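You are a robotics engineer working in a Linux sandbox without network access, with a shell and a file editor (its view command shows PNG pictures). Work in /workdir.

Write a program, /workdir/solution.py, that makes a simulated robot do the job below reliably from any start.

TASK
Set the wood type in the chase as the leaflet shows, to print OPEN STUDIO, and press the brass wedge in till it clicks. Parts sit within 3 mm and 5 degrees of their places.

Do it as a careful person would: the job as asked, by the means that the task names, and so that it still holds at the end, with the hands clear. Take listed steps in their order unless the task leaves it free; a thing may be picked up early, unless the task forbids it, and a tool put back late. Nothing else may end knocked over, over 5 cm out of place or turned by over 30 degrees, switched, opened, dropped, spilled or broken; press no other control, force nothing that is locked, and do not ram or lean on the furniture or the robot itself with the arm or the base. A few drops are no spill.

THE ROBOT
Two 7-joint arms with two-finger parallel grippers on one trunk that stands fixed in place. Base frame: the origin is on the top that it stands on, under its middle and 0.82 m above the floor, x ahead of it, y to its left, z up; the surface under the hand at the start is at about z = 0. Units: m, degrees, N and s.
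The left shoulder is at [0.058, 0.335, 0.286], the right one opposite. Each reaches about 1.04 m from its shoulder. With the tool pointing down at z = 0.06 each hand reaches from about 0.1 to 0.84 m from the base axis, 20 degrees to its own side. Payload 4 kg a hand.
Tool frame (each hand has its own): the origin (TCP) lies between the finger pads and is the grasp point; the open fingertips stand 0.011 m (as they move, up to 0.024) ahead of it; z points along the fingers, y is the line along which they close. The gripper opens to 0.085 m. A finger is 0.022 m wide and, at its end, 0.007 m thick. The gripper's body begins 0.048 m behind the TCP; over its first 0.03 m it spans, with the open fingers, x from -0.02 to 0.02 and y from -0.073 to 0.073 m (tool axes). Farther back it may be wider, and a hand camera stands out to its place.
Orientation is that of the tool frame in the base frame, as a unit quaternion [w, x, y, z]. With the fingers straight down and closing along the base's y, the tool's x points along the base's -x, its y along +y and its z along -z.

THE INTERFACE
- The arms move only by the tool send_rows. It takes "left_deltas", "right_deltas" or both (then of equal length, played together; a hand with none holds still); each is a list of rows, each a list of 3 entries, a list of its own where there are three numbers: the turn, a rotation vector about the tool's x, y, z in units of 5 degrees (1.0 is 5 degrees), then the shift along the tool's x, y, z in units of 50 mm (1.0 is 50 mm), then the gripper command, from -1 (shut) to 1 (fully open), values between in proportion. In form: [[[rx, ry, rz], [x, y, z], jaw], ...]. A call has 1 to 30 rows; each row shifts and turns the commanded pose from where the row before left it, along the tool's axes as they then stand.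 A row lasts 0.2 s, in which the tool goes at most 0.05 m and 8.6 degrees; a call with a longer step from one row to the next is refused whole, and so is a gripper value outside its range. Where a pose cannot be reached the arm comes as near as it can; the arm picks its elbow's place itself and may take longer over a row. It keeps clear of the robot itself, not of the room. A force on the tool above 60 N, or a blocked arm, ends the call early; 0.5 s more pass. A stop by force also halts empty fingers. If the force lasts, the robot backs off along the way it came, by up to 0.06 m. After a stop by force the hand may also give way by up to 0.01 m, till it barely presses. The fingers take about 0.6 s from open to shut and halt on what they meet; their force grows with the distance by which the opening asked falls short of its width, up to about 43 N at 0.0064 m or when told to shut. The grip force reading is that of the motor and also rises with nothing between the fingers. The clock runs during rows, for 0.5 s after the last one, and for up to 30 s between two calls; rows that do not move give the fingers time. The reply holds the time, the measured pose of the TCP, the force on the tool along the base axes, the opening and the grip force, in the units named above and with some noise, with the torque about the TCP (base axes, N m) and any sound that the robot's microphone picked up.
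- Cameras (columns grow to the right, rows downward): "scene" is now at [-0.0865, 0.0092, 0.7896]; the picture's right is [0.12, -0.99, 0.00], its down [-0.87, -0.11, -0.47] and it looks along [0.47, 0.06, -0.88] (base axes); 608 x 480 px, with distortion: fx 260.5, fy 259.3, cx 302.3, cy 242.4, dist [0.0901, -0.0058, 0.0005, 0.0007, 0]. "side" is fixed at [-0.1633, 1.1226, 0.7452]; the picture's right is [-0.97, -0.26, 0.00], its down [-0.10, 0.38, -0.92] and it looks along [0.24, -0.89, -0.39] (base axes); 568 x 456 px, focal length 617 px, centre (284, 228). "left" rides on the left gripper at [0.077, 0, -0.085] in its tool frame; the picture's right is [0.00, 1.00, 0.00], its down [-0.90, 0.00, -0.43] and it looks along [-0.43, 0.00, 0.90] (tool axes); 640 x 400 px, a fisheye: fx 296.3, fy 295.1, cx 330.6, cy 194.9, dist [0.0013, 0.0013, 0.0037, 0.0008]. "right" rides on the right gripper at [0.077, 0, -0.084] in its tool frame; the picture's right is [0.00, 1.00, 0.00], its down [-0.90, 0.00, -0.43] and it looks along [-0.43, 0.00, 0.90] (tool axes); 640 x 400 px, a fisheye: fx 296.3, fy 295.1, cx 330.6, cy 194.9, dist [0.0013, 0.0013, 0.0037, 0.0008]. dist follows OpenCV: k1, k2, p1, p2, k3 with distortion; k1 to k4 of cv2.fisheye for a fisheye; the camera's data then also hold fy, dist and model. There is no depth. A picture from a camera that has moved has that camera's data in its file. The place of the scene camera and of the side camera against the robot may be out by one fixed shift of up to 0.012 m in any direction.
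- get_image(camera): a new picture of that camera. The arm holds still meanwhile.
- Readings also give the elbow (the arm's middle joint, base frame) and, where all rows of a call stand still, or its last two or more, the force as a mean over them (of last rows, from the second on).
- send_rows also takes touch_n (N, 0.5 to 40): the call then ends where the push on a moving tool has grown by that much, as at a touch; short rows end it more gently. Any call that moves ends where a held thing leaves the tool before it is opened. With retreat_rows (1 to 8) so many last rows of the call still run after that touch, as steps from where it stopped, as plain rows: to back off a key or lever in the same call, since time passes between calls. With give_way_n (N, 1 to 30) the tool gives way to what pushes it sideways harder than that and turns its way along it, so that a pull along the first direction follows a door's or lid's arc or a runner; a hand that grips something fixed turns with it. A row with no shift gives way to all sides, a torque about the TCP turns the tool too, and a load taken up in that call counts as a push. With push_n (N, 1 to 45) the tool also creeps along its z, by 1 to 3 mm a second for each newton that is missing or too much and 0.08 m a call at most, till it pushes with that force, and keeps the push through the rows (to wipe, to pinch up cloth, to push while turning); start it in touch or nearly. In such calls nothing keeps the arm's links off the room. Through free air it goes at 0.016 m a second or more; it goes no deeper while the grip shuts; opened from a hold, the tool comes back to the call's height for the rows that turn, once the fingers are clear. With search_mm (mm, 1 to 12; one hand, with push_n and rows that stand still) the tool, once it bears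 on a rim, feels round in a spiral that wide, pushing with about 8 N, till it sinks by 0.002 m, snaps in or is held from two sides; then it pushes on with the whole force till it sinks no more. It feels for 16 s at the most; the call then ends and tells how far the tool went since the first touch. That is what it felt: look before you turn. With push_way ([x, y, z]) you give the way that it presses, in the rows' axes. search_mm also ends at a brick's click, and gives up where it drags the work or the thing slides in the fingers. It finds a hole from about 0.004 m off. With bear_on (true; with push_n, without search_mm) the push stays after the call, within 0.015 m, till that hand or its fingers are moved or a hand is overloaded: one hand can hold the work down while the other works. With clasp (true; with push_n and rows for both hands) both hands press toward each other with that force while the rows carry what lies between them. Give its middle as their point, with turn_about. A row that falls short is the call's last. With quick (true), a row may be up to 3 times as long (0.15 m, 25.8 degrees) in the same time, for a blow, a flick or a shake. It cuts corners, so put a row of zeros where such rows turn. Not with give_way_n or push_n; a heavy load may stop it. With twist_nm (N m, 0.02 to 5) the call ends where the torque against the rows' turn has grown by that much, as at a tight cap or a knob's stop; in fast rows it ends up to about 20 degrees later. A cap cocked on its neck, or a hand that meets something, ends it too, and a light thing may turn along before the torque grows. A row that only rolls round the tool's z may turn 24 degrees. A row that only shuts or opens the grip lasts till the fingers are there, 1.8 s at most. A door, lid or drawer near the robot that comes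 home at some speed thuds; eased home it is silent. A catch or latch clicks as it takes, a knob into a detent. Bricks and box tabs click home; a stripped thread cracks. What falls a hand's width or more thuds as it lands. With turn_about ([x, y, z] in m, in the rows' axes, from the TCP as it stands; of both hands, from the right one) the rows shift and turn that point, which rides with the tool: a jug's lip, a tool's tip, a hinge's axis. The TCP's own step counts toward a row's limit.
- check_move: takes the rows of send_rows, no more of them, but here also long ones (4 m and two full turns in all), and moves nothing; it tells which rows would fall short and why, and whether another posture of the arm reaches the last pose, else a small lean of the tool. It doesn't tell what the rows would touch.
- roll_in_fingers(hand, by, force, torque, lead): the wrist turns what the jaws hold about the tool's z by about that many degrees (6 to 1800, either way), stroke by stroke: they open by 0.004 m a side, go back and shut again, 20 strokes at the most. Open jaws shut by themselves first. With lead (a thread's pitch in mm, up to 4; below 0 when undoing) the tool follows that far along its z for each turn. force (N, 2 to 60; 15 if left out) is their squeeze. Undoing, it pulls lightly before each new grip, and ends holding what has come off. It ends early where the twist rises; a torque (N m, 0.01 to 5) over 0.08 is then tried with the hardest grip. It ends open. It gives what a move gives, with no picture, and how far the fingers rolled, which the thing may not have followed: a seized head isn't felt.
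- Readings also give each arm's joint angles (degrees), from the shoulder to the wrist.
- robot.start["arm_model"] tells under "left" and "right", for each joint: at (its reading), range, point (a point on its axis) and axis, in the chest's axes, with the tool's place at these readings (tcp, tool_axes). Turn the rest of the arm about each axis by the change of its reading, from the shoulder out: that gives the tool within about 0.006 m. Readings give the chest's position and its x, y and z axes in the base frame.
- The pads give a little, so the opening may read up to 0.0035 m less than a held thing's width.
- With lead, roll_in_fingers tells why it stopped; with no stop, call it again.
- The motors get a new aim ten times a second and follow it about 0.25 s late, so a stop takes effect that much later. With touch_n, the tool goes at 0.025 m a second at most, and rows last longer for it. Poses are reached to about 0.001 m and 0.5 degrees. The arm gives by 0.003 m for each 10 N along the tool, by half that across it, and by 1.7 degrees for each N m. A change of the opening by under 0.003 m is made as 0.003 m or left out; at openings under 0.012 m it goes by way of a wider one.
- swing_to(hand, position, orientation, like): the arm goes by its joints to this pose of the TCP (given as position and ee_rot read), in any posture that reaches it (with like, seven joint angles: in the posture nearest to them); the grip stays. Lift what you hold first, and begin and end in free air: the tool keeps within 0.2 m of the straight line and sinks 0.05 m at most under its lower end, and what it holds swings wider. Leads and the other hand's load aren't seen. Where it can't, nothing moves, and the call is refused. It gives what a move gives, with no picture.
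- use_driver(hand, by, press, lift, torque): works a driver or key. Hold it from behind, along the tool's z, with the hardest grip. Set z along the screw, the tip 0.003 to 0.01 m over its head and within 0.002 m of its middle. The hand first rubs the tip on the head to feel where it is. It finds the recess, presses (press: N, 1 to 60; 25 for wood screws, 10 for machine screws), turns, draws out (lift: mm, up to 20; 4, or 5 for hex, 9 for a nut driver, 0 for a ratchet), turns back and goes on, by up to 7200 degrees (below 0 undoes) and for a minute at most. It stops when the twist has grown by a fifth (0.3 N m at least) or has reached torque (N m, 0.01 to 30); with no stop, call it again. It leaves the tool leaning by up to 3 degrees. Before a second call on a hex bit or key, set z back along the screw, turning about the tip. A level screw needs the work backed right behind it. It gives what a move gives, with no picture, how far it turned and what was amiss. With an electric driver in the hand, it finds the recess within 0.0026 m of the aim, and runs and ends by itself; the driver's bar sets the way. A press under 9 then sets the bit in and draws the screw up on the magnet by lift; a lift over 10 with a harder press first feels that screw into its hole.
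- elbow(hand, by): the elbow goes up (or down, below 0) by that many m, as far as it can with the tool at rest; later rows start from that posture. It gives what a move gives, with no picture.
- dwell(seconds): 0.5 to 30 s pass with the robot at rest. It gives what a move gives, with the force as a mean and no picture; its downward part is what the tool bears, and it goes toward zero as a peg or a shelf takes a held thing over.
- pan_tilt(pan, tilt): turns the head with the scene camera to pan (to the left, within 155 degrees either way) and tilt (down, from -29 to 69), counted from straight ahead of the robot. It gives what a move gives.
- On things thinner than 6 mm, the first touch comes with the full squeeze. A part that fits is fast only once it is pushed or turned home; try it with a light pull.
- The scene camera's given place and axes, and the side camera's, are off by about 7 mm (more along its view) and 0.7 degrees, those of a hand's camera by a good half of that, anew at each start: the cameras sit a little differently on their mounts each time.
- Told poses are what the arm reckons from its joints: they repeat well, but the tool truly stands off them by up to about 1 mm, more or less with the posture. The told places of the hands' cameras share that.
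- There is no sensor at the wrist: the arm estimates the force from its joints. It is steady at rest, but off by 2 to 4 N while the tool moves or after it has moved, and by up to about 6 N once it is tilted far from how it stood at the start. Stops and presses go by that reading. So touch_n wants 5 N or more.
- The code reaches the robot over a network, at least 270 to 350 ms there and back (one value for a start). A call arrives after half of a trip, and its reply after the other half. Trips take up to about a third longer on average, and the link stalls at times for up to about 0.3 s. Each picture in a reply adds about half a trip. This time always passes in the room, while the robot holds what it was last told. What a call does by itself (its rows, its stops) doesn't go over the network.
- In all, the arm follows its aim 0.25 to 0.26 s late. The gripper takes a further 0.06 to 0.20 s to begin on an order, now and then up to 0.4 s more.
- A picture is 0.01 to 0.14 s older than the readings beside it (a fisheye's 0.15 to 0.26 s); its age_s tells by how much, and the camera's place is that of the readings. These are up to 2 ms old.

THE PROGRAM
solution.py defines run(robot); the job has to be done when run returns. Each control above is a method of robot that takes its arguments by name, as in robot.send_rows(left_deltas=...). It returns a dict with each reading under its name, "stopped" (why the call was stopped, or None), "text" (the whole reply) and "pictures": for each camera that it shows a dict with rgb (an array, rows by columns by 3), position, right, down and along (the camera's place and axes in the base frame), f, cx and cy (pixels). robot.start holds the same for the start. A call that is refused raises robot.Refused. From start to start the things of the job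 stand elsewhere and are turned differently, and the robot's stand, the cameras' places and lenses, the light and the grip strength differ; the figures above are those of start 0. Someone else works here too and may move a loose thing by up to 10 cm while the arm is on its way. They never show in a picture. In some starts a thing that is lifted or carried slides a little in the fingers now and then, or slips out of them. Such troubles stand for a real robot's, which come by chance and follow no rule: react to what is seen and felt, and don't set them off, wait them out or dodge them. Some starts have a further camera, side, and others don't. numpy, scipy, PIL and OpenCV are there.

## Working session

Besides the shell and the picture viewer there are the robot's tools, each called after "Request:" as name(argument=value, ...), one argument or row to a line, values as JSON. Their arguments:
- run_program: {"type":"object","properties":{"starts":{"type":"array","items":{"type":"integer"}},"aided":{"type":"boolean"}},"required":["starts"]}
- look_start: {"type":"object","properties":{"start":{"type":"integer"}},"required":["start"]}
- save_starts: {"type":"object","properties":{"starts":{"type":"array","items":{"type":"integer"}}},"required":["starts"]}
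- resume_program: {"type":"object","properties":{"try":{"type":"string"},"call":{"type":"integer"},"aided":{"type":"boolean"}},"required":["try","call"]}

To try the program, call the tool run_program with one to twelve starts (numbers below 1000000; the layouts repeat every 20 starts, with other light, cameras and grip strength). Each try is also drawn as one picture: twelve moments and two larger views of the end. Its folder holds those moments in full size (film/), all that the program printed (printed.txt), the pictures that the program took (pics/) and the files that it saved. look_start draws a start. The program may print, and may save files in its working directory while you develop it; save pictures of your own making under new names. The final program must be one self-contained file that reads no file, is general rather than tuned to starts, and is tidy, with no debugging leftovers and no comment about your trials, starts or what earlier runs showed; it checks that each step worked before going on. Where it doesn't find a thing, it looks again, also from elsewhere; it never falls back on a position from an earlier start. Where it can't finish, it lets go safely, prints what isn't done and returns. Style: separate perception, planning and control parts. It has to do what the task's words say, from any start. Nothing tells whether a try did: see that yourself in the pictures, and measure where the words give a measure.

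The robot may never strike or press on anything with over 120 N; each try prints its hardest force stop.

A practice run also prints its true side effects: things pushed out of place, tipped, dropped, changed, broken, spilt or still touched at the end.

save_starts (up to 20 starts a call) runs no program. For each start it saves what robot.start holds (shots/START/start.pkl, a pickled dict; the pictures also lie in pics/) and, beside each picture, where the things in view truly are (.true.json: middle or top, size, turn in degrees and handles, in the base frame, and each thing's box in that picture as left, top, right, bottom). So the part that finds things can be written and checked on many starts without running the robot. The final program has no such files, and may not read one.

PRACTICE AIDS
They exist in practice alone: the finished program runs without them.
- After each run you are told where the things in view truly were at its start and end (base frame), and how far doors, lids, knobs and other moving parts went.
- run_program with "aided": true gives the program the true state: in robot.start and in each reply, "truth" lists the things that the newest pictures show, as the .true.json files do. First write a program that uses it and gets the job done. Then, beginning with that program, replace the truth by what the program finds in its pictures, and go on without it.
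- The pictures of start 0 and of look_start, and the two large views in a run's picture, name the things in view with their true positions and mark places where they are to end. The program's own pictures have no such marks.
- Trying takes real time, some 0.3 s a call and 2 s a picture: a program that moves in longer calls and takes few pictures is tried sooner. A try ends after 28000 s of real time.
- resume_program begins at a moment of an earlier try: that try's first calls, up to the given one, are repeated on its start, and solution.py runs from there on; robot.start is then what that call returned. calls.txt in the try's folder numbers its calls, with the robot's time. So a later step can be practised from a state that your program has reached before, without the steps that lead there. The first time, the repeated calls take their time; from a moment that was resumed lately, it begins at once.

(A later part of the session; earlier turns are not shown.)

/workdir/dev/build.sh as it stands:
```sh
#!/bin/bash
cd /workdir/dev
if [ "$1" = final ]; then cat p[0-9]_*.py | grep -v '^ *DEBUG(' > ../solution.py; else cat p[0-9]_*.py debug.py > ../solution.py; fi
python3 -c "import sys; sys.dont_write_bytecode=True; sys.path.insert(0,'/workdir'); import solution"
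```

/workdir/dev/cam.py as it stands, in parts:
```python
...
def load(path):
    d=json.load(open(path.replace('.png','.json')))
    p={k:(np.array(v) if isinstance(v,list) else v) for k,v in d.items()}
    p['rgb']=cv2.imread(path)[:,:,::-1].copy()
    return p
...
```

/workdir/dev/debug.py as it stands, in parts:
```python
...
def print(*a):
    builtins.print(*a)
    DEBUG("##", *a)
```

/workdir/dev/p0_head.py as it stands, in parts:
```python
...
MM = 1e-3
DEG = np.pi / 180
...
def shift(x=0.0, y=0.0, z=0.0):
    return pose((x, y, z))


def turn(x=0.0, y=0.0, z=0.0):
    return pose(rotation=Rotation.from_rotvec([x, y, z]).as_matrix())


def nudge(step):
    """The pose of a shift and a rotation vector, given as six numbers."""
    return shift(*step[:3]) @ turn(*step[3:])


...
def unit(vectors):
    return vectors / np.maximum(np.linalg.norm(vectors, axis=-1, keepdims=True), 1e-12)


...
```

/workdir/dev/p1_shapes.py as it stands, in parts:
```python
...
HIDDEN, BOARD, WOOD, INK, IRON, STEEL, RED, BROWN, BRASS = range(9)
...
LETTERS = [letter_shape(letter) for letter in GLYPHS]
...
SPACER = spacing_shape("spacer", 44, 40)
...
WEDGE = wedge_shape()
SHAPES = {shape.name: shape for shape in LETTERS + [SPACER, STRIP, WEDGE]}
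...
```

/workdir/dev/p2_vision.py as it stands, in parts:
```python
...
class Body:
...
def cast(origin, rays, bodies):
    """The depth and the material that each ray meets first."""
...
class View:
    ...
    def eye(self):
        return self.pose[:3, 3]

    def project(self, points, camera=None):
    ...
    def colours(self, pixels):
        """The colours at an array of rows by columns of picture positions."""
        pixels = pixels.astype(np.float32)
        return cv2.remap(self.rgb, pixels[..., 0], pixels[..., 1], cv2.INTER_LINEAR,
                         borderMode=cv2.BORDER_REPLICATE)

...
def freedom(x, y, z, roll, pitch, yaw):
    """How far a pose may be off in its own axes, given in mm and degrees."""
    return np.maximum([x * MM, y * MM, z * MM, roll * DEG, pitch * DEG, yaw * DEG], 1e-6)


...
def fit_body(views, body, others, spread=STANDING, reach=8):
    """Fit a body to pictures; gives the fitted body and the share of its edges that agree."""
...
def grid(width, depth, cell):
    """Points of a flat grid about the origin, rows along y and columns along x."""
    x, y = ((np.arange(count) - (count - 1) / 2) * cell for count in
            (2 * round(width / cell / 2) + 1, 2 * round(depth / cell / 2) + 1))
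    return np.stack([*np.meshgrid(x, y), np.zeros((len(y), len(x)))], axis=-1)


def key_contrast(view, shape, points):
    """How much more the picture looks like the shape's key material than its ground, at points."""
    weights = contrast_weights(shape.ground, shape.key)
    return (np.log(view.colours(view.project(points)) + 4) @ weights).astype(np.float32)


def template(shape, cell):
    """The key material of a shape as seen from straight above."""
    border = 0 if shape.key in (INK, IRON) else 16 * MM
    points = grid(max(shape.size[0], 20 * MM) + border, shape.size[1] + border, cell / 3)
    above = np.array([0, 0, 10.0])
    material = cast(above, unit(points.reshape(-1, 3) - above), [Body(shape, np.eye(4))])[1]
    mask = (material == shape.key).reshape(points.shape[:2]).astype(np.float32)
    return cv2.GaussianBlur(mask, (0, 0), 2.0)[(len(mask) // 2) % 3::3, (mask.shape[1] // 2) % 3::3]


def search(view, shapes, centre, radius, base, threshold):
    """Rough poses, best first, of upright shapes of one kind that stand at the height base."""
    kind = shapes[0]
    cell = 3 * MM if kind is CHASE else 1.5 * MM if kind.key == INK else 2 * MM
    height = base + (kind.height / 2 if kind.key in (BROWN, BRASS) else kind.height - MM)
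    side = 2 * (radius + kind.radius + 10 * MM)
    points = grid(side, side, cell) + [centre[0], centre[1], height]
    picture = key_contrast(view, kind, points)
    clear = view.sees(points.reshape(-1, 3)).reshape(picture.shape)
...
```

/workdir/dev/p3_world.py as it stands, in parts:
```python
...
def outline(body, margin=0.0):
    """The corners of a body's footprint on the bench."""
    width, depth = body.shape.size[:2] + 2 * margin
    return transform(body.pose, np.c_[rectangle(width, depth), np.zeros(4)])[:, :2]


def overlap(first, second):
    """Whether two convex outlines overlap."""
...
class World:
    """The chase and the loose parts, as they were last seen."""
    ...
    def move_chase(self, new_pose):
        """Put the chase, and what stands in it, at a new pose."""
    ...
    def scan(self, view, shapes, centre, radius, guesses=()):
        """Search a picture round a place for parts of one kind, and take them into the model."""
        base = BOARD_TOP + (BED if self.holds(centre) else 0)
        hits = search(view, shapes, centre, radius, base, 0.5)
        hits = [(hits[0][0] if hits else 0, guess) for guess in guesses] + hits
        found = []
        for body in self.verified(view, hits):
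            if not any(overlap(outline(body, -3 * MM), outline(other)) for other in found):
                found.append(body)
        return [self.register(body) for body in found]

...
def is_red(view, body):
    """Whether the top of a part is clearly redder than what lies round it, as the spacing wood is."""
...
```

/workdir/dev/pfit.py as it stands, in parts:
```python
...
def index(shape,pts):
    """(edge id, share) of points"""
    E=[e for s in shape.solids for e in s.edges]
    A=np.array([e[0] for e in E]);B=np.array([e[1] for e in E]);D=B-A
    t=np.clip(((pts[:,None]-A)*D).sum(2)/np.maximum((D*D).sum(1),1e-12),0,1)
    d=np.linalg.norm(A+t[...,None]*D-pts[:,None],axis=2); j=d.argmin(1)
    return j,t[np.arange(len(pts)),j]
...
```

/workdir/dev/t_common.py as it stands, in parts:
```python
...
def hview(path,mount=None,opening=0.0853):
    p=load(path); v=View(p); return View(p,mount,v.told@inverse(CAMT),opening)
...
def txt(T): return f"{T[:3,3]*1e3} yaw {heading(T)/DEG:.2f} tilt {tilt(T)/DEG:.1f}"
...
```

View /workdir/pics/m1.png

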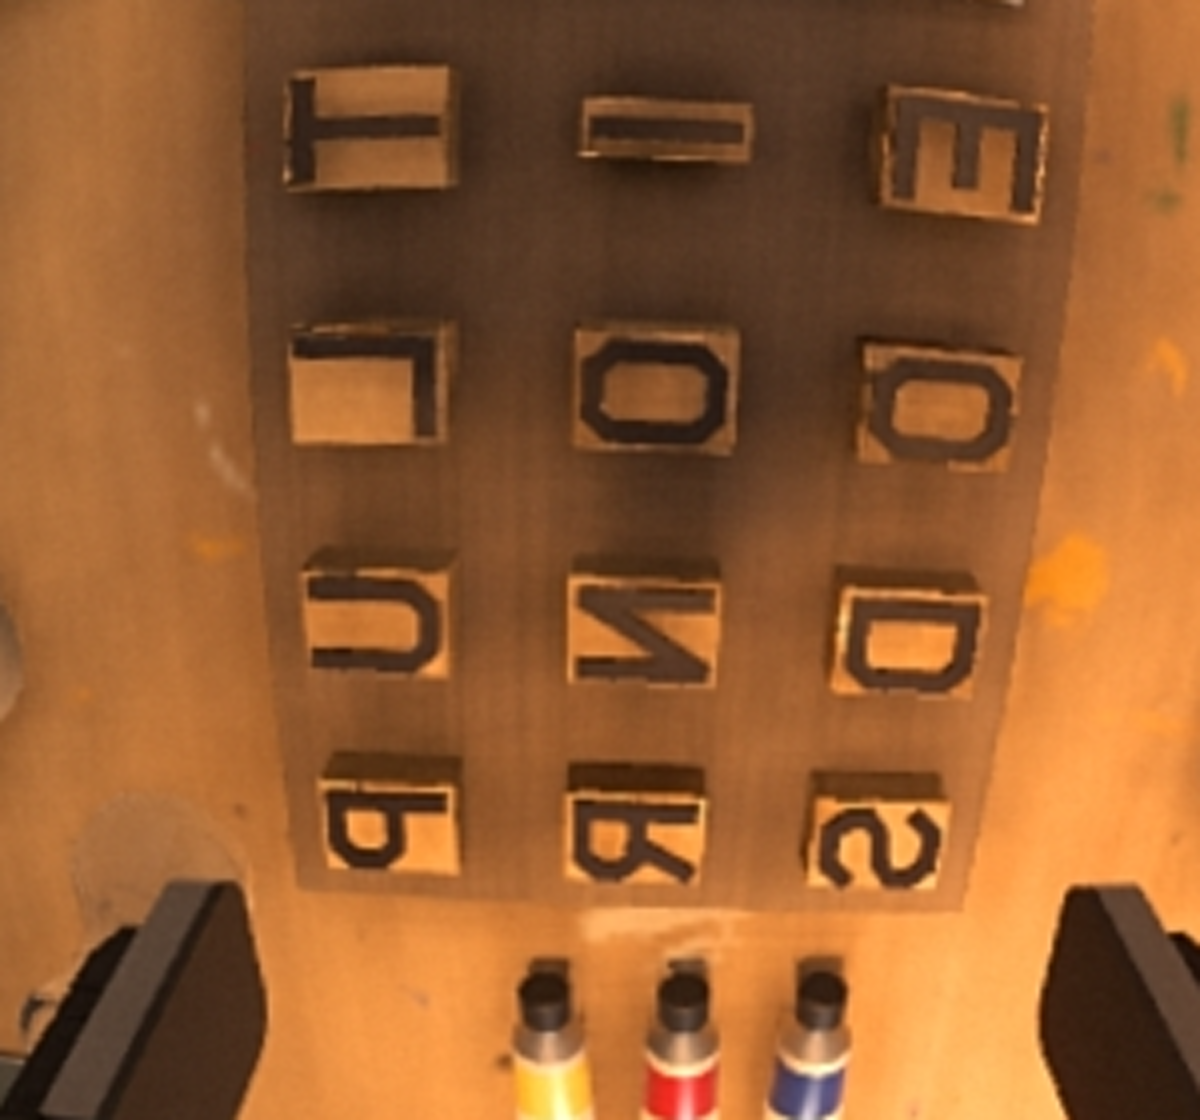

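```bash
cd /workdir/dev; python3 - <<'E'
s=open('p2_vision.py').read()
old=s[s.index("def template("):s.index("def search(")]
new='''def template(shape, cell):
    """The key material of a shape as seen from straight above; round a letter it is half dark."""
    border = {IRON: 0, INK: 6 * MM}.get(shape.key, 16 * MM)
    points = grid(shape.size[0] + border, shape.size[1] + border, cell / 3)
    above = np.array([0, 0, 10.0])
    material = cast(above, unit(points.reshape(-1, 3) - above), [Body(shape, np.eye(4))])[1]
    mask = (material == shape.key) + 0.7 * ((material == BOARD) & (shape.key == INK))
    mask = cv2.GaussianBlur(mask.reshape(points.shape[:2]).astype(np.float32), (0, 0), 2.0)
    return mask[(len(mask) // 2) % 3::3, (mask.shape[1] // 2) % 3::3]


'''
s=s.replace(old,new)
open('p2_vision.py','w').write(s)
s=open('p3_world.py').read()
s=s.replace("overlap(outline(body, -3 * MM), outline(other)) for other in found","overlap(outline(body, -2 * MM), outline(other)) for other in found")
open('p3_world.py','w').write(s)
E
cat > t6.py <<'E'
from t_common import *
R='/workdir/runs/007_start0/pics/'
ml=nudge(np.array([-1.2e-3,0.6e-3,-1.6e-3,-0.6*DEG,-0.1*DEG,-0.1*DEG]))
v=hview(R+'019_left.png',ml,0.0853)
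w=World(); w.move_chase(shift(0.2888,-0.0124,0.026)@turn(z=-92.3*DEG))
def DEBUG(k,*a):
    if k=='hit': print(a[0].shape.name,txt(a[0].pose),round(a[1],2),round(a[3],2))
t=time.time()
for b in w.scan(v,LETTERS,(0.3,0.24,0.03),0.15): print('==',b.shape.name,txt(b.pose))
print(time.time()-t)
E
python3 t6.py
```

```text
== R [302.6  337.14  26.06] yaw -92.00 tilt 0.0
== D [227.43 275.03  26.01] yaw -91.65 tilt 0.0
== S [230.31 340.08  26.11] yaw -90.95 tilt 0.0
== O [296.98 207.14  25.94] yaw -91.44 tilt 0.0
== P [374.61 334.11  26.04] yaw -91.44 tilt 0.0
== N [299.58 272.08  26.02] yaw -91.89 tilt 0.0
== U [371.82 268.84  26.  ] yaw -91.48 tilt 0.0
== O [224.89 210.11  25.99] yaw -91.47 tilt 0.0
== T [366.28 139.21  26.02] yaw -91.65 tilt 0.0
== L [369.02 204.07  25.99] yaw -92.11 tilt 0.0
== I [294.04 142.09  26.  ] yaw -92.08 tilt 0.0
== E [222.31 144.92  26.  ] yaw -91.39 tilt 0.0
1.6835072040557861
```

```bash
cd /workdir/dev; ./build.sh; cat > rep.sh <<'E'
#!/bin/bash
# short report of a run's debug file
for d in "$@"; do echo "=== $d"; grep -v '^move\|^check .* every row\|^hit\|^chase' $d/debug.txt | cut -c1-200 | sed 's/ tilt 0\.[0-3]//; s/^inspect/i/' | awk '{printf "%s | ", $0} /^##/{print ""}' | cut -c1-600; done
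E
chmod +x rep.sh
```

```text
(no output)
```

Request:
run_program(
  starts=[0,1,2,3],
)

```text
start 0: the program ran to its end; ended at 128 s after 79 calls; force stops 0; side effects: none; picture: runs/008_start0/film.png
truly, at the start (base frame, m): type chase middle [0.29, -0.013, 0.034], turned -92.0 degrees; letter o block middle [0.298, 0.207, 0.038], turned -92.0 degrees; letter p block middle [0.375, 0.334, 0.038], turned -92.0 degrees; letter e block middle [0.223, 0.145, 0.038], turned -92.0 degrees; letter n block middle [0.3, 0.272, 0.038], turned -92.0 degrees; letter s block middle [0.231, 0.34, 0.038], turned -92.0 degrees; letter t block middle [0.367, 0.139, 0.038], turned -92.0 degrees; letter u block middle [0.372, 0.269, 0.038], turned -92.0 degrees; letter d block middle [0.228, 0.275, 0.038], turned -92.0 degrees; letter i block middle [0.295, 0.142, 0.038], turned -92.0 degrees; letter o block middle [0.226, 0.21, 0.038], turned -92.0 degrees; end spacer middle [0.353, -0.19, 0.036], turned -92.0 degrees; spacing strip middle [0.275, -0.272, 0.036], turned -92.0 degrees; locking wedge middle [0.21, -0.27, 0.037], turned -92.0 degrees; type setting leaflet middle [0.52, -0.134, 0.143], turned -91.0 degrees; filbert brush middle [0.648, 0.253, 0.144], turned 126.0 degrees
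truly, at the end (base frame, m): type chase middle [0.29, -0.013, 0.034], turned -92.0 degrees; letter o block middle [0.326, -0.082, 0.042], turned -92.0 degrees; letter p block middle [0.326, -0.051, 0.042], turned -92.0 degrees; letter e block middle [0.241, 0.172, 0.038], turned -90.0 degrees; letter n block middle [0.3, 0.272, 0.038], turned -92.0 degrees; letter s block middle [0.231, 0.34, 0.038], turned -92.0 degrees; letter t block middle [0.367, 0.139, 0.038], turned -92.0 degrees; letter u block middle [0.372, 0.269, 0.038], turned -92.0 degrees; letter d block middle [0.228, 0.275, 0.038], turned -92.0 degrees; letter i block middle [0.295, 0.142, 0.038], turned -92.0 degrees; letter o block middle [0.226, 0.21, 0.038], turned -92.0 degrees; end spacer middle [0.353, -0.19, 0.036], turned -92.0 degrees; spacing strip middle [0.275, -0.272, 0.036], turned -92.0 degrees; locking wedge middle [0.21, -0.27, 0.037], turned -92.0 degrees; letter l block middle [0.37, 0.204, 0.038], turned -92.0 degrees; type board middle [0.29, -0.013, 0.013], turned -92.0 degrees
truly, parts that move: hair dryer power switch turns from 0 (shut) to 50 (open) degrees: -0 at the start, -0 to -0 on the way, -0 at the end
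O is set
P is set
another try: the fingers missed E
not done: no recovery yet

start 1: the program ran to its end; ended at 41 s after 26 calls; force stops 0; side effects: none; picture: runs/008_start1/film.png
truly, at the start (base frame, m): type chase middle [0.292, 0.147, 0.034], turned -89.0 degrees; letter o block middle [0.288, 0.367, 0.038], turned -89.0 degrees; letter p block middle [0.358, 0.498, 0.038], turned -89.0 degrees; letter e block middle [0.217, 0.301, 0.038], turned -89.0 degrees; letter n block middle [0.287, 0.432, 0.038], turned -89.0 degrees; letter s block middle [0.214, 0.496, 0.038], turned -89.0 degrees; letter t block middle [0.361, 0.303, 0.038], turned -89.0 degrees; letter u block middle [0.359, 0.433, 0.038], turned -89.0 degrees; letter d block middle [0.215, 0.431, 0.038], turned -89.0 degrees; letter i block middle [0.289, 0.302, 0.038], turned -89.0 degrees; letter o block middle [0.216, 0.366, 0.038], turned -89.0 degrees; end spacer middle [0.365, -0.027, 0.036], turned -89.0 degrees; spacing strip middle [0.291, -0.113, 0.036], turned -89.0 degrees; locking wedge middle [0.226, -0.114, 0.037], turned -89.0 degrees; type setting leaflet middle [0.518, 0.001, 0.143], turned -84.0 degrees; type board middle [0.292, 0.147, 0.013], turned -89.0 degrees
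truly, at the end (base frame, m): type chase middle [0.292, 0.147, 0.034], turned -89.0 degrees; letter o block middle [0.288, 0.367, 0.038], turned -89.0 degrees; letter p block middle [0.358, 0.498, 0.038], turned -89.0 degrees; letter e block middle [0.217, 0.301, 0.038], turned -89.0 degrees; letter n block middle [0.287, 0.432, 0.038], turned -89.0 degrees; letter s block middle [0.214, 0.496, 0.038], turned -89.0 degrees; letter t block middle [0.361, 0.303, 0.038], turned -89.0 degrees; letter u block middle [0.359, 0.433, 0.038], turned -89.0 degrees; letter d block middle [0.215, 0.431, 0.038], turned -89.0 degrees; letter i block middle [0.289, 0.302, 0.038], turned -89.0 degrees; letter o block middle [0.216, 0.366, 0.038], turned -89.0 degrees; end spacer middle [0.365, -0.027, 0.036], turned -89.0 degrees; spacing strip middle [0.291, -0.113, 0.036], turned -89.0 degrees; locking wedge middle [0.226, -0.114, 0.037], turned -89.0 degrees; letter r block middle [0.286, 0.497, 0.038], turned -89.0 degrees; tube cap middle [0.334, 0.571, 0.021], turned 91.0 degrees
truly, parts that move: hair dryer power switch turns from 0 (shut) to 50 (open) degrees: -0 at the start, -0 to -0 on the way, -0 at the end
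not done: the chase can't be measured with the hand's camera

start 2: the program ran to its end; ended at 43 s after 26 calls; force stops 0; side effects: none; picture: runs/008_start2/film.png
truly, at the start (base frame, m): type chase middle [0.281, 0.081, 0.034], turned -88.0 degrees; letter o block middle [0.273, 0.301, 0.038], turned -88.0 degrees; letter p block middle [0.34, 0.434, 0.038], turned -88.0 degrees; letter e block middle [0.204, 0.234, 0.038], turned -88.0 degrees; letter n block middle [0.271, 0.366, 0.038], turned -88.0 degrees; letter s block middle [0.197, 0.428, 0.038], turned -88.0 degrees; letter t block middle [0.348, 0.239, 0.038], turned -88.0 degrees; letter u block middle [0.343, 0.369, 0.038], turned -88.0 degrees; letter d block middle [0.199, 0.363, 0.038], turned -88.0 degrees; letter i block middle [0.276, 0.236, 0.038], turned -88.0 degrees; letter o block middle [0.201, 0.298, 0.038], turned -88.0 degrees; end spacer middle [0.358, -0.091, 0.036], turned -88.0 degrees; spacing strip middle [0.286, -0.179, 0.036], turned -88.0 degrees; locking wedge middle [0.221, -0.181, 0.037], turned -88.0 degrees; muller middle [0.473, 0.485, 0.052], turned -90.0 degrees; type setting leaflet middle [0.518, -0.035, 0.143], turned -93.0 degrees
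truly, at the end (base frame, m): type chase middle [0.281, 0.081, 0.034], turned -88.0 degrees; letter o block middle [0.273, 0.301, 0.038], turned -88.0 degrees; letter p block middle [0.34, 0.434, 0.038], turned -88.0 degrees; letter e block middle [0.204, 0.234, 0.038], turned -88.0 degrees; letter n block middle [0.271, 0.366, 0.038], turned -88.0 degrees; letter s block middle [0.197, 0.428, 0.038], turned -88.0 degrees; letter t block middle [0.348, 0.239, 0.038], turned -88.0 degrees; letter u block middle [0.343, 0.369, 0.038], turned -88.0 degrees; letter d block middle [0.199, 0.363, 0.038], turned -88.0 degrees; letter i block middle [0.276, 0.236, 0.038], turned -88.0 degrees; letter o block middle [0.201, 0.298, 0.038], turned -88.0 degrees; end spacer middle [0.358, -0.091, 0.036], turned -88.0 degrees; spacing strip middle [0.286, -0.179, 0.036], turned -88.0 degrees; locking wedge middle [0.221, -0.181, 0.037], turned -88.0 degrees; tube cap middle [0.334, 0.521, 0.021], turned 91.0 degrees; tube cap middle [0.286, 0.521, 0.021], turned 91.0 degrees
truly, parts that move: hair dryer power switch turns from 0 (shut) to 50 (open) degrees: -0 at the start, -0 to -0 on the way, -0 at the end
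not done: the chase can't be measured with the hand's camera

start 3: the program ran to its end; ended at 252 s after 146 calls; force stops 0; side effects: none; picture: runs/008_start3/film.png
truly, at the start (base frame, m): type chase middle [0.298, -0.072, 0.034], turned -87.0 degrees; letter o block middle [0.288, 0.148, 0.038], turned -87.0 degrees; letter p block middle [0.354, 0.281, 0.038], turned -87.0 degrees; letter e block middle [0.219, 0.08, 0.038], turned -87.0 degrees; letter n block middle [0.285, 0.213, 0.038], turned -87.0 degrees; letter s block middle [0.211, 0.275, 0.038], turned -87.0 degrees; letter t block middle [0.363, 0.086, 0.038], turned -87.0 degrees; letter u block middle [0.357, 0.216, 0.038], turned -87.0 degrees; letter d block middle [0.213, 0.21, 0.038], turned -87.0 degrees; letter i block middle [0.291, 0.083, 0.038], turned -87.0 degrees; letter o block middle [0.216, 0.145, 0.038], turned -87.0 degrees; end spacer middle [0.376, -0.243, 0.036], turned -87.0 degrees; spacing strip middle [0.304, -0.332, 0.036], turned -87.0 degrees; locking wedge middle [0.239, -0.334, 0.037], turned -87.0 degrees; type setting leaflet middle [0.542, -0.21, 0.143], turned -85.0 degrees; filbert brush middle [0.648, 0.203, 0.144], turned 126.0 degrees
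truly, at the end (base frame, m): type chase middle [0.298, -0.072, 0.034], turned -87.0 degrees; letter o block middle [0.339, -0.138, 0.042], turned -88.0 degrees; letter p block middle [0.338, -0.107, 0.042], turned -88.0 degrees; letter e block middle [0.337, -0.077, 0.042], turned -88.0 degrees; letter n block middle [0.336, -0.047, 0.042], turned -88.0 degrees; letter s block middle [0.211, 0.275, 0.038], turned -87.0 degrees; letter t block middle [0.363, 0.086, 0.038], turned -87.0 degrees; letter u block middle [0.357, 0.216, 0.038], turned -87.0 degrees; letter d block middle [0.213, 0.21, 0.038], turned -87.0 degrees; letter i block middle [0.291, 0.083, 0.038], turned -87.0 degrees; letter o block middle [0.216, 0.145, 0.038], turned -87.0 degrees; end spacer middle [0.376, -0.243, 0.036], turned -87.0 degrees; spacing strip middle [0.304, -0.332, 0.036], turned -87.0 degrees; locking wedge middle [0.239, -0.334, 0.037], turned -87.0 degrees; bottle cap middle [0.493, 0.703, 0.143], turned -87.0 degrees; paint dish middle [0.413, 0.575, 0.01], turned -90.0 degrees
truly, parts that move: hair dryer power switch turns from 0 (shut) to 50 (open) degrees: -0 at the start, -0 to -0 on the way, -0 at the end
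O is set
P is set
E is set
N is set
not done: spacer is not to be found
```

```bash
cd /workdir/runs; tail -12 008_start0/debug.txt | cut -c1-200; echo; grep -v '^hit' 008_start1/debug.txt | cut -c1-220 | sed -n 4,14p; echo; grep -v '^hit' 008_start2/debug.txt | cut -c1-220 | sed -n 4,14p; echo; grep -n 'spacer\|strip\|wedge\|mount' 008_start3/debug.txt | cut -c1-200; ls 008_start3/pics | grep png | tr '\n' ' '
```

```text
chase [288.7 -12.2 26.4] yaw -92.33 tilt 0.0 s0.80
hit P [325.3 -50.8 30.3] yaw -91.97 tilt 0.0 s0.98 ncc0.00
inspect P [37.1 38.2 -0.0] yaw 0.36 tilt 0.0
## P is set
check left every row is in reach
move 122.5 l [222.5, 145.5, 104.8] e[0.1, 0.2, -0.2] F[0.2, 0.4, -1.0] w63.6    J[26, 16, -27, 138, 16, 28, 26]
hit E [222.9 145.0 26.2] yaw -92.39 tilt 0.0 s0.75 ncc0.57
move 124.3 l [222.8, 145.0, 80.2] e[-0.1, -0.0, 0.3] F[0.7, -0.4, -0.2] w53.7    J[30, 21, -23, 140, 21, 22, 21]
move 126.3 l [223.0, 145.2, 54.4] e[0.1, 0.2, 0.5] F[0.5, 0.2, -0.4] w53.7 {'touch_n': 7}   J[36, 26, -16, 142, 26, 15, 16]
move 127.9 l [222.7, 145.3, 54.2] e[-0.2, 0.3, 0.3] F[0.5, 0.1, -0.4] w0.0    J[36, 26, -16, 142, 27, 15, 16]
## another try: the fingers missed E
## not done: no recovery yet

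move 10.9 l [330.9, 559.9, 250.4] e[0.9, -0.1, 0.4] F[-0.8, 1.8, 0.3] w85.1    J[19, 45, 105, 108, -43, 87, -175]
check left left hand would fall short: row 8, 9, 10, 11 (row 8: joint 6, 7 at its end (1 is at the shoulder); short by 0.011 m and 0.0 degrees; another posture of the arm reaches the last pose)
check left left hand would fall short: row 5, 6, 7, 8, 9, 10, 11, 12 (row 5: joint 6, 7 at its end (1 is at the shoulder); short by 0.012 m and 2.0 degrees; another posture of the arm reaches the last pose)
check left every row is in reach
move 16.5 l [321.1, 158.2, 130.4] e[-0.9, -0.7, 0.4] F[-1.0, 2.8, 0.1] w85.1    J[86, 71, 112, 127, -61, 95, -164]
move 20.7 l [329.8, 560.7, 250.4] e[-0.2, 0.7, 0.4] F[-1.2, -0.6, -0.7] w85.1    J[16, 50, 109, 108, -46, 93, -170]
check left left hand would fall short: row 8, 9, 10, 11 (row 8: joint 6, 7 at its end (1 is at the shoulder); short by 0.011 m and 0.0 degrees; another posture of the arm reaches the last pose)
check left left hand would fall short: row 5, 6, 7, 8, 9, 10, 11, 12 (row 5: joint 6, 7 at its end (1 is at the shoulder); short by 0.012 m and 2.0 degrees; another posture of the arm reaches the last pose)
check left every row is in reach
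move 26.2 l [321.4, 158.9, 129.9] e[-0.6, -0.0, -0.1] F[-0.1, 1.0, -0.2] w85.1    J[86, 70, 112, 127, -61, 94, -164]
move 30.3 l [330.3, 560.5, 250.4] e[0.3, 0.5, 0.4] F[-0.5, 0.6, -0.1] w85.1    J[16, 50, 110, 108, -47, 93, -170]

move 10.6 l [329.9, 559.7, 250.5] e[-0.1, -0.3, 0.5] F[-1.6, 1.0, -0.6] w85.3    J[19, 45, 105, 108, -43, 87, -175]
check left left hand would fall short: row 9, 10, 11, 12, 13 (row 9: joint 6, 7 at its end (1 is at the shoulder); short by 0.036 m and 0.0 degrees; another posture of the arm reaches the last pose)
check left left hand would fall short: row 6, 7, 8, 9, 10, 11, 12, 13, 14 (row 6: joint 6, 7 at its end (1 is at the shoulder); short by 0.03 m and 4.0 degrees; another posture of the arm reaches the last pose)
check left every row is in reach
move 16.8 l [312.2, 100.7, 129.8] e[0.2, -0.8, -0.2] F[-0.1, 1.3, 0.0] w85.3    J[92, 74, 112, 123, -64, 100, -175]
move 21.4 l [330.0, 559.7, 250.9] e[-0.0, -0.3, 0.9] F[-1.0, -0.9, -0.1] w85.3    J[16, 52, 111, 108, -48, 94, -169]
check left left hand would fall short: row 9, 10, 11, 12, 13 (row 9: joint 6, 7 at its end (1 is at the shoulder); short by 0.036 m and 0.0 degrees; another posture of the arm reaches the last pose)
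check left left hand would fall short: row 6, 7, 8, 9, 10, 11, 12, 13, 14 (row 6: joint 6, 7 at its end (1 is at the shoulder); short by 0.03 m and 4.0 degrees; another posture of the arm reaches the last pose)
check left every row is in reach
move 27.4 l [311.9, 101.7, 129.8] e[-0.1, 0.2, -0.2] F[0.7, 0.8, -1.0] w85.3    J[91, 78, 116, 123, -65, 104, -172]
move 32.0 l [329.8, 560.5, 250.7] e[-0.2, 0.5, 0.7] F[-0.2, -0.9, -0.7] w85.3    J[16, 52, 111, 108, -48, 94, -169]

11:mount left [-0.7, -0.4, -5.9, -0.3, -0.0, -0.1] [296.6 -70.8 26.0] yaw -87.63 tilt 0.0 s0.98
48:mount right [1.5, -1.3, 1.6, -0.5, 0.2, 0.1] [297.9 -71.0 26.0] yaw -87.77 tilt 0.0 s0.87
50:hit strip [304.5 -331.3 25.8] yaw 92.26 tilt 0.0 s0.97 ncc0.77
51:hit strip [425.3 -307.1 26.1] yaw 92.28 tilt 0.0 s0.46 ncc0.68
52:hit strip [239.8 -336.8 26.0] yaw 92.22 tilt 0.0 s0.69 ncc0.59
53:hit strip [305.3 -192.6 26.0] yaw 2.21 tilt 0.0 s0.86 ncc0.51
54:hit wedge [309.4 -194.0 26.0] yaw 2.22 tilt 0.0 s0.45 ncc0.53
219:hit spacer [475.5 -81.0 29.7] yaw 79.90 tilt 0.0 s0.47 ncc0.63
220:hit spacer [349.8 -58.5 30.0] yaw 91.92 tilt 0.0 s0.63 ncc0.52
222:hit spacer [425.8 -180.3 25.8] yaw 2.45 tilt 0.0 s0.47 ncc0.50
227:hit spacer [476.1 -81.2 29.8] yaw 80.29 tilt 0.0 s0.52 ncc0.64
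228:hit spacer [346.2 10.1 29.9] yaw 2.10 tilt 0.0 s0.68 ncc0.50
230:hit spacer [375.5 -242.9 26.1] yaw 93.32 tilt 0.0 s0.91 ncc0.80
231:## not done: spacer is not to be found
000_left.png 000_right.png 000_scene.png 000_side.png 007_scene.png 011_left.png 014_left.png 018_left.png 020_left.png 025_right.png 029_right.png 033_right.png 035_right.png 039_right.png 047_right.png 057_right.png 063_right.png 066_right.png 072_right.png 076_right.png 083_right.png 093_right.png 099_right.png 101_right.png 107_right.png 111_right.png 118_right.png 127_right.png 133_right.png 137_right.png 144_right.png 153_right.png 158_right.png 162_left.png 166_right.png 168_right.png 171_left.png 175_right.png 177_right.png 
```

```bash
cd /workdir/dev; cat > t8.py <<'E'
import pickle,numpy as np
for i in range(20):
    s=pickle.load(open(f'/workdir/shots/{i}/start.pkl','rb'))
    if i==0:
        for h in ('left','right'): print(h,s['arm_model'][h]['range'])
    print(i,*[f"{h[0]} {np.round(s[h+'_position'],2).tolist()} {np.round(s[h+'_ee_rot'],1).tolist() if abs(s[h+'_ee_rot'][2])<.99 else ''} {[round(j) for j in s[h+'_joint angles']]}" for h in ('left','right')], s['chest position'][2])
E
python3 t8.py; cd ..; python3 -c "
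from PIL import Image
a=[Image.open('runs/008_start3/pics/%s.png'%n) for n in ['035_right','177_right']]
o=Image.new('RGB',(1280,400))
for i,x in enumerate(a): o.paste(x,((i%2)*640,(i//2)*400))
o.save('pics/m1.png')"
```

```text
left [[-175.0, 175.0], [-126.0, 126.0], [-175.0, 175.0], [2.0, 145.0], [-175.0, 175.0], [-117.0, 117.0], [-175.0, 175.0]]
right [[-175.0, 175.0], [-126.0, 126.0], [-175.0, 175.0], [2.0, 145.0], [-175.0, 175.0], [-117.0, 117.0], [-175.0, 175.0]]
0 l [0.48, 0.25, 0.31]  [-18, 22, -42, 84, 15, 79, 155] r [0.44, -0.12, 0.28]  [4, 22, -36, 87, 13, 75, 139] 0.2858
1 l [0.41, 0.63, 0.3]  [-40, 22, 1, 81, 0, 77, -139] r [0.37, 0.05, 0.24]  [50, 28, -1, 81, 0, 70, 129] 0.2857
2 l [0.4, 0.48, 0.3]  [3, 10, 33, 97, -6, 74, -149] r [0.38, -0.02, 0.35]  [45, 18, 0, 77, 0, 85, 135] 0.2858
3 l [0.52, 0.15, 0.33]  [0, 31, -39, 68, 19, 87, 144] r [0.47, -0.27, 0.28]  [-36, 33, -73, 91, 32, 80, 140] 0.2858
4 l [0.45, 0.31, 0.28]  [-48, 34, -82, 95, 34, 81, 141] r [0.45, -0.1, 0.29]  [11, 24, -29, 82, 12, 77, 139] 0.2858
5 l [0.43, 0.52, 0.37]  [-9, 14, 26, 79, -6, 88, -146] r [0.37, 0.04, 0.29]  [50, 25, 0, 78, 0, 77, 131] 0.2857
6 l [0.47, 0.27, 0.31]  [-37, 33, -76, 87, 32, 85, 141] r [0.43, -0.16, 0.29]  [-6, 20, -44, 91, 15, 74, 141] 0.2857
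7 l [0.39, 0.38, 0.32]  [-72, 33, -98, 99, 33, 87, 150] r [0.45, -0.08, 0.27]  [-4, 37, -65, 83, 34, 81, 118] 0.2859
8 l [0.41, 0.48, 0.31]  [34, 20, 78, 96, -20, 80, -133] r [0.38, 0.01, 0.32]  [46, 21, 0, 77, 0, 82, 133] 0.2858
9 l [0.43, 0.43, 0.34]  [107, -38, 80, 92, 38, 95, 154] r [0.37, 0.04, 0.24]  [49, 27, -2, 83, 1, 70, 130] 0.2858
10 l [0.42, 0.34, 0.33]  [-58, 33, -92, 92, 33, 89, 145] r [0.38, -0.01, 0.28]  [43, 20, -3, 87, 1, 73, 134] 0.2857
11 l [0.49, 0.23, 0.35]  [-25, 30, -66, 76, 27, 91, 143] r [0.43, -0.15, 0.26]  [-3, 21, -38, 94, 13, 70, 142] 0.2857
12 l [0.42, 0.35, 0.31]  [115, -34, 84, 100, 34, 85, 144] r [0.38, 0.02, 0.31]  [48, 22, 0, 77, 0, 80, 132] 0.2857
13 l [0.46, 0.29, 0.29]  [133, -47, 80, 96, 46, 94, 127] r [0.45, -0.09, 0.28]  [11, 24, -30, 84, 12, 75, 138] 0.2857
14 l [0.43, 0.33, 0.32]  [-43, 16, -56, 92, 14, 79, 165] r [0.38, -0.03, 0.31]  [41, 18, -4, 83, 1, 78, 135] 0.2856
15 l [0.39, 0.24, 0.37]  [133, -40, 68, 92, 37, 102, 119] r [0.45, -0.11, 0.3]  [6, 23, -35, 84, 13, 77, 138] 0.2858
16 l [0.41, 0.48, 0.36]  [-9, 9, 17, 87, -3, 85, -154] r [0.38, 0.0, 0.29]  [44, 22, -4, 82, 1, 76, 132] 0.2858
17 l [0.47, 0.28, 0.31]  [-36, 27, -66, 88, 25, 81, 148] r [0.43, -0.16, 0.33]  [-6, 18, -43, 85, 13, 82, 143] 0.2858
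18 l [0.45, 0.3, 0.37]  [132, -43, 76, 84, 43, 104, 131] r [0.43, -0.16, 0.26]  [-8, 21, -44, 95, 15, 70, 140] 0.2858
19 l [0.46, 0.37, 0.27]  [43, 24, 71, 98, -24, 74, -147] r [0.37, -0.05, 0.35]  [37, 15, -7, 81, 2, 84, 136] 0.2858
```

View /workdir/pics/m1.png

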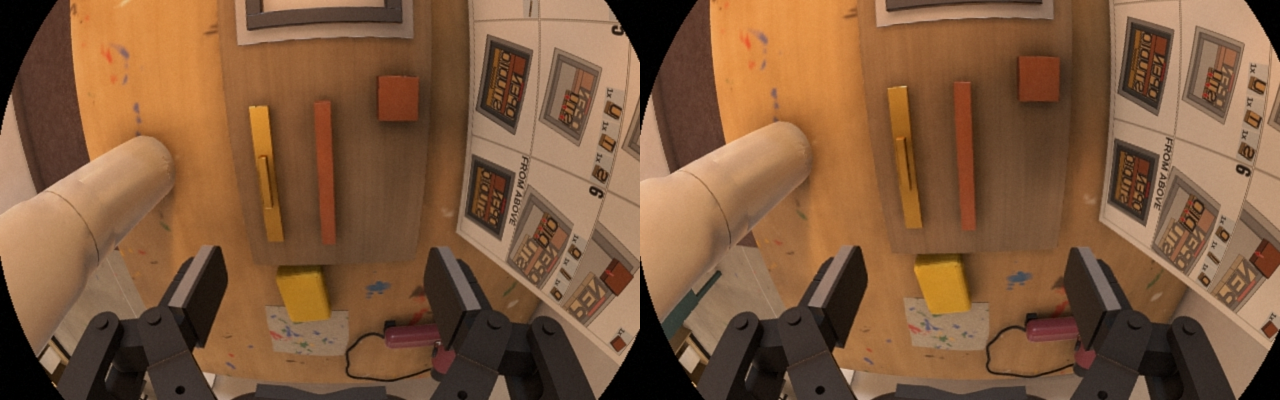

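```bash
cd /workdir/dev; cat > t6.py <<'E'
from t_common import *
ims=[]
for R,m,tr in (('/workdir/runs/008_start3/pics/035_right.png',[1.5,-1.3,1.6,-.5,.2,.1],[('spacer',.376,-.243,-87.5),('strip',.304,-.332,-87.5),('wedge',.239,-.334,-87.5)]),
  ('/workdir/runs/006_start0/pics/034_right.png',[-1.6,-2.4,.5,-.1,.3,.1],[('spacer',.353,-.19,-92),('strip',.275,-.272,-92),('wedge',.21,-.27,-92)])):
    mr=nudge(np.array(m)*[1e-3,1e-3,1e-3,DEG,DEG,DEG])
    v=hview(R,mr,0.0853)
    B=[Body(SHAPES[n],shift(x,y,0.026)@turn(z=a*DEG)) for n,x,y,a in tr]
    c=np.mean([b.middle for b in B],0)
    F=[]
    for b in B:
        hits=search(v,[b.shape],c,0.12,0.026,0.3)
        for s,h in hits[:2]: print(round(s,2),h.shape.name,txt(h.pose))
        f,s=fit_body([v],b,[],freedom(4,4,1.5,.5,.5,6),4); print('fit',s,txt(f.pose),is_red(v,f)); F.append(f)
    pts=grid(.3,.3,.001)+[c[0],c[1],0.04]
    col=v.colours(v.project(pts)); L=np.log(col+4)
    row=[col[:,:,::-1]]
    for k in (key_contrast(v,SPACER,pts),key_contrast(v,WEDGE,pts),(L@[1,-1,0])*2.5,(L@[0,1,-1])*2):
        row.append(np.repeat(np.clip((k-np.median(k))*100+100,0,255)[...,None],3,2))
    ims.append(np.hstack(row))
cv2.imwrite('/workdir/pics/m1.png',np.vstack(ims).astype('uint8'))
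E
python3 t6.py
```

```text
0.8 spacer [ 377.82 -247.75   26.  ] yaw 100.00 tilt 0.0
0.8 spacer [ 377.82 -247.75   26.  ] yaw 10.00 tilt 0.0
fit 0.9425287356321839 [ 376.53 -243.     25.91] yaw -87.42 tilt 0.0 True
0.77 strip [ 307.38 -332.98   26.  ] yaw 92.00 tilt 0.0
0.68 strip [ 309.21 -335.12   26.  ] yaw 88.00 tilt 0.0
fit 0.9757085020242915 [ 304.64 -331.07   25.88] yaw -87.76 tilt 0.0 True
0.87 wedge [ 241.35 -333.29   26.  ] yaw 92.00 tilt 0.0
0.75 wedge [ 241.26 -332.75   26.  ] yaw 88.00 tilt 0.0
fit 0.5290697674418605 [ 238.32 -332.7    25.83] yaw -87.84 tilt 0.0 False
0.76 spacer [ 353.84 -194.31   26.  ] yaw 10.00 tilt 0.0
0.76 spacer [ 353.47 -192.09   26.  ] yaw 170.00 tilt 0.0
fit 0.967032967032967 [ 352.51 -189.95   25.91] yaw -91.64 tilt 0.0 True
0.76 strip [ 276.36 -271.91   26.  ] yaw 88.00 tilt 0.0
0.72 strip [ 277.98 -276.03   26.  ] yaw 84.00 tilt 0.0
fit 0.9433198380566802 [ 274.51 -272.15   25.93] yaw -92.07 tilt 0.0 True
0.89 wedge [ 276.36 -271.91   26.  ] yaw 88.00 tilt 0.0
0.84 wedge [ 210.4  -269.61   26.  ] yaw 88.00 tilt 0.0
fit 0.5608108108108109 [ 209.89 -269.62   25.84] yaw -91.97 tilt 0.0 False
```

View /workdir/pics/m1.png

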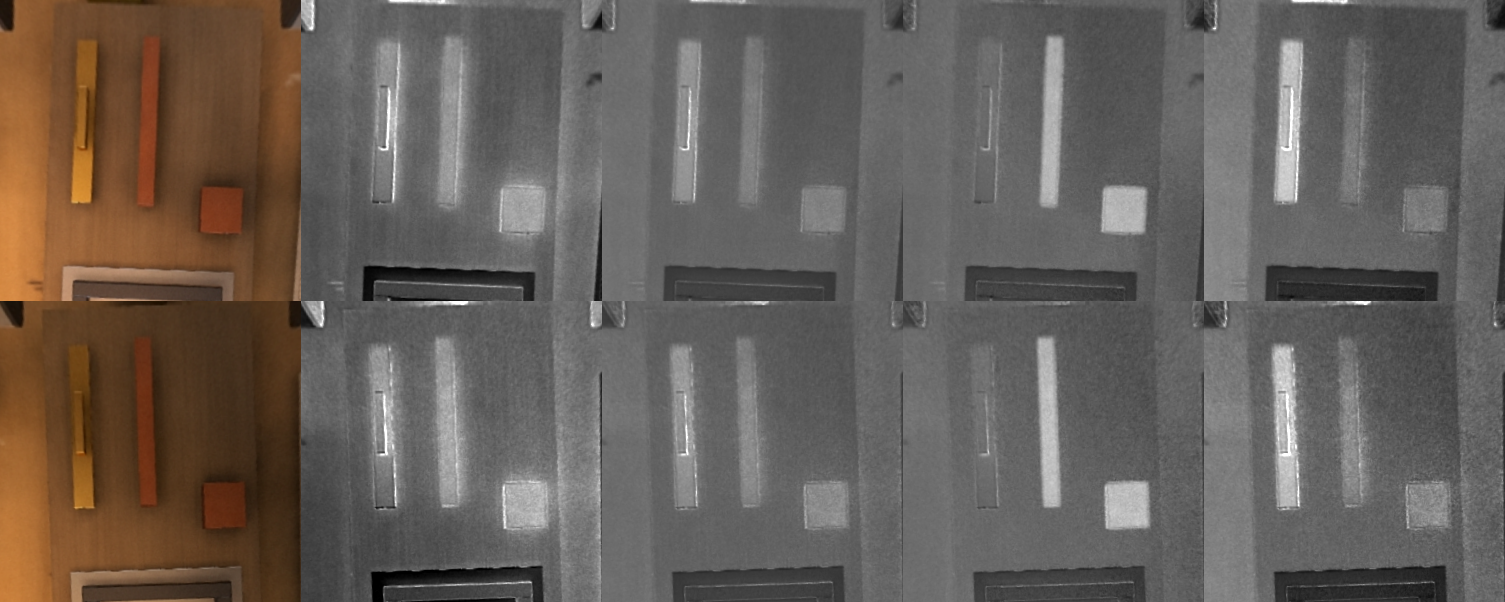

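```bash
cd /workdir; ls runs/008_start0/film runs/008_start0/pics | tail -32 | tr '\n' ' '; tail -8 runs/008_start0/calls.txt | cut -c1-250; f=$(ls runs/008_start0/pics/*.png | tail -1); cp $f pics/m1.png
```

```text
013_left.json 013_left.png 017_left.json 017_left.png 019_left.json 019_left.png 024_right.json 024_right.png 028_right.json 028_right.png 032_right.json 032_right.png 034_right.json 034_right.png 038_right.json 038_right.png 046_right.json 046_right.png 056_right.json 056_right.png 062_right.json 062_right.png 067_left.json 067_left.png 075_left.json 075_left.png 084_left.json 084_left.png 091_left.json 091_left.png 094_left.json 094_left.png 72 118.9 s send_rows
73 119.2 s get_image
74 119.9 s check_move
75 122.5 s send_rows
76 122.8 s get_image
77 124.3 s send_rows
78 126.3 s send_rows
79 127.9 s send_rows
```

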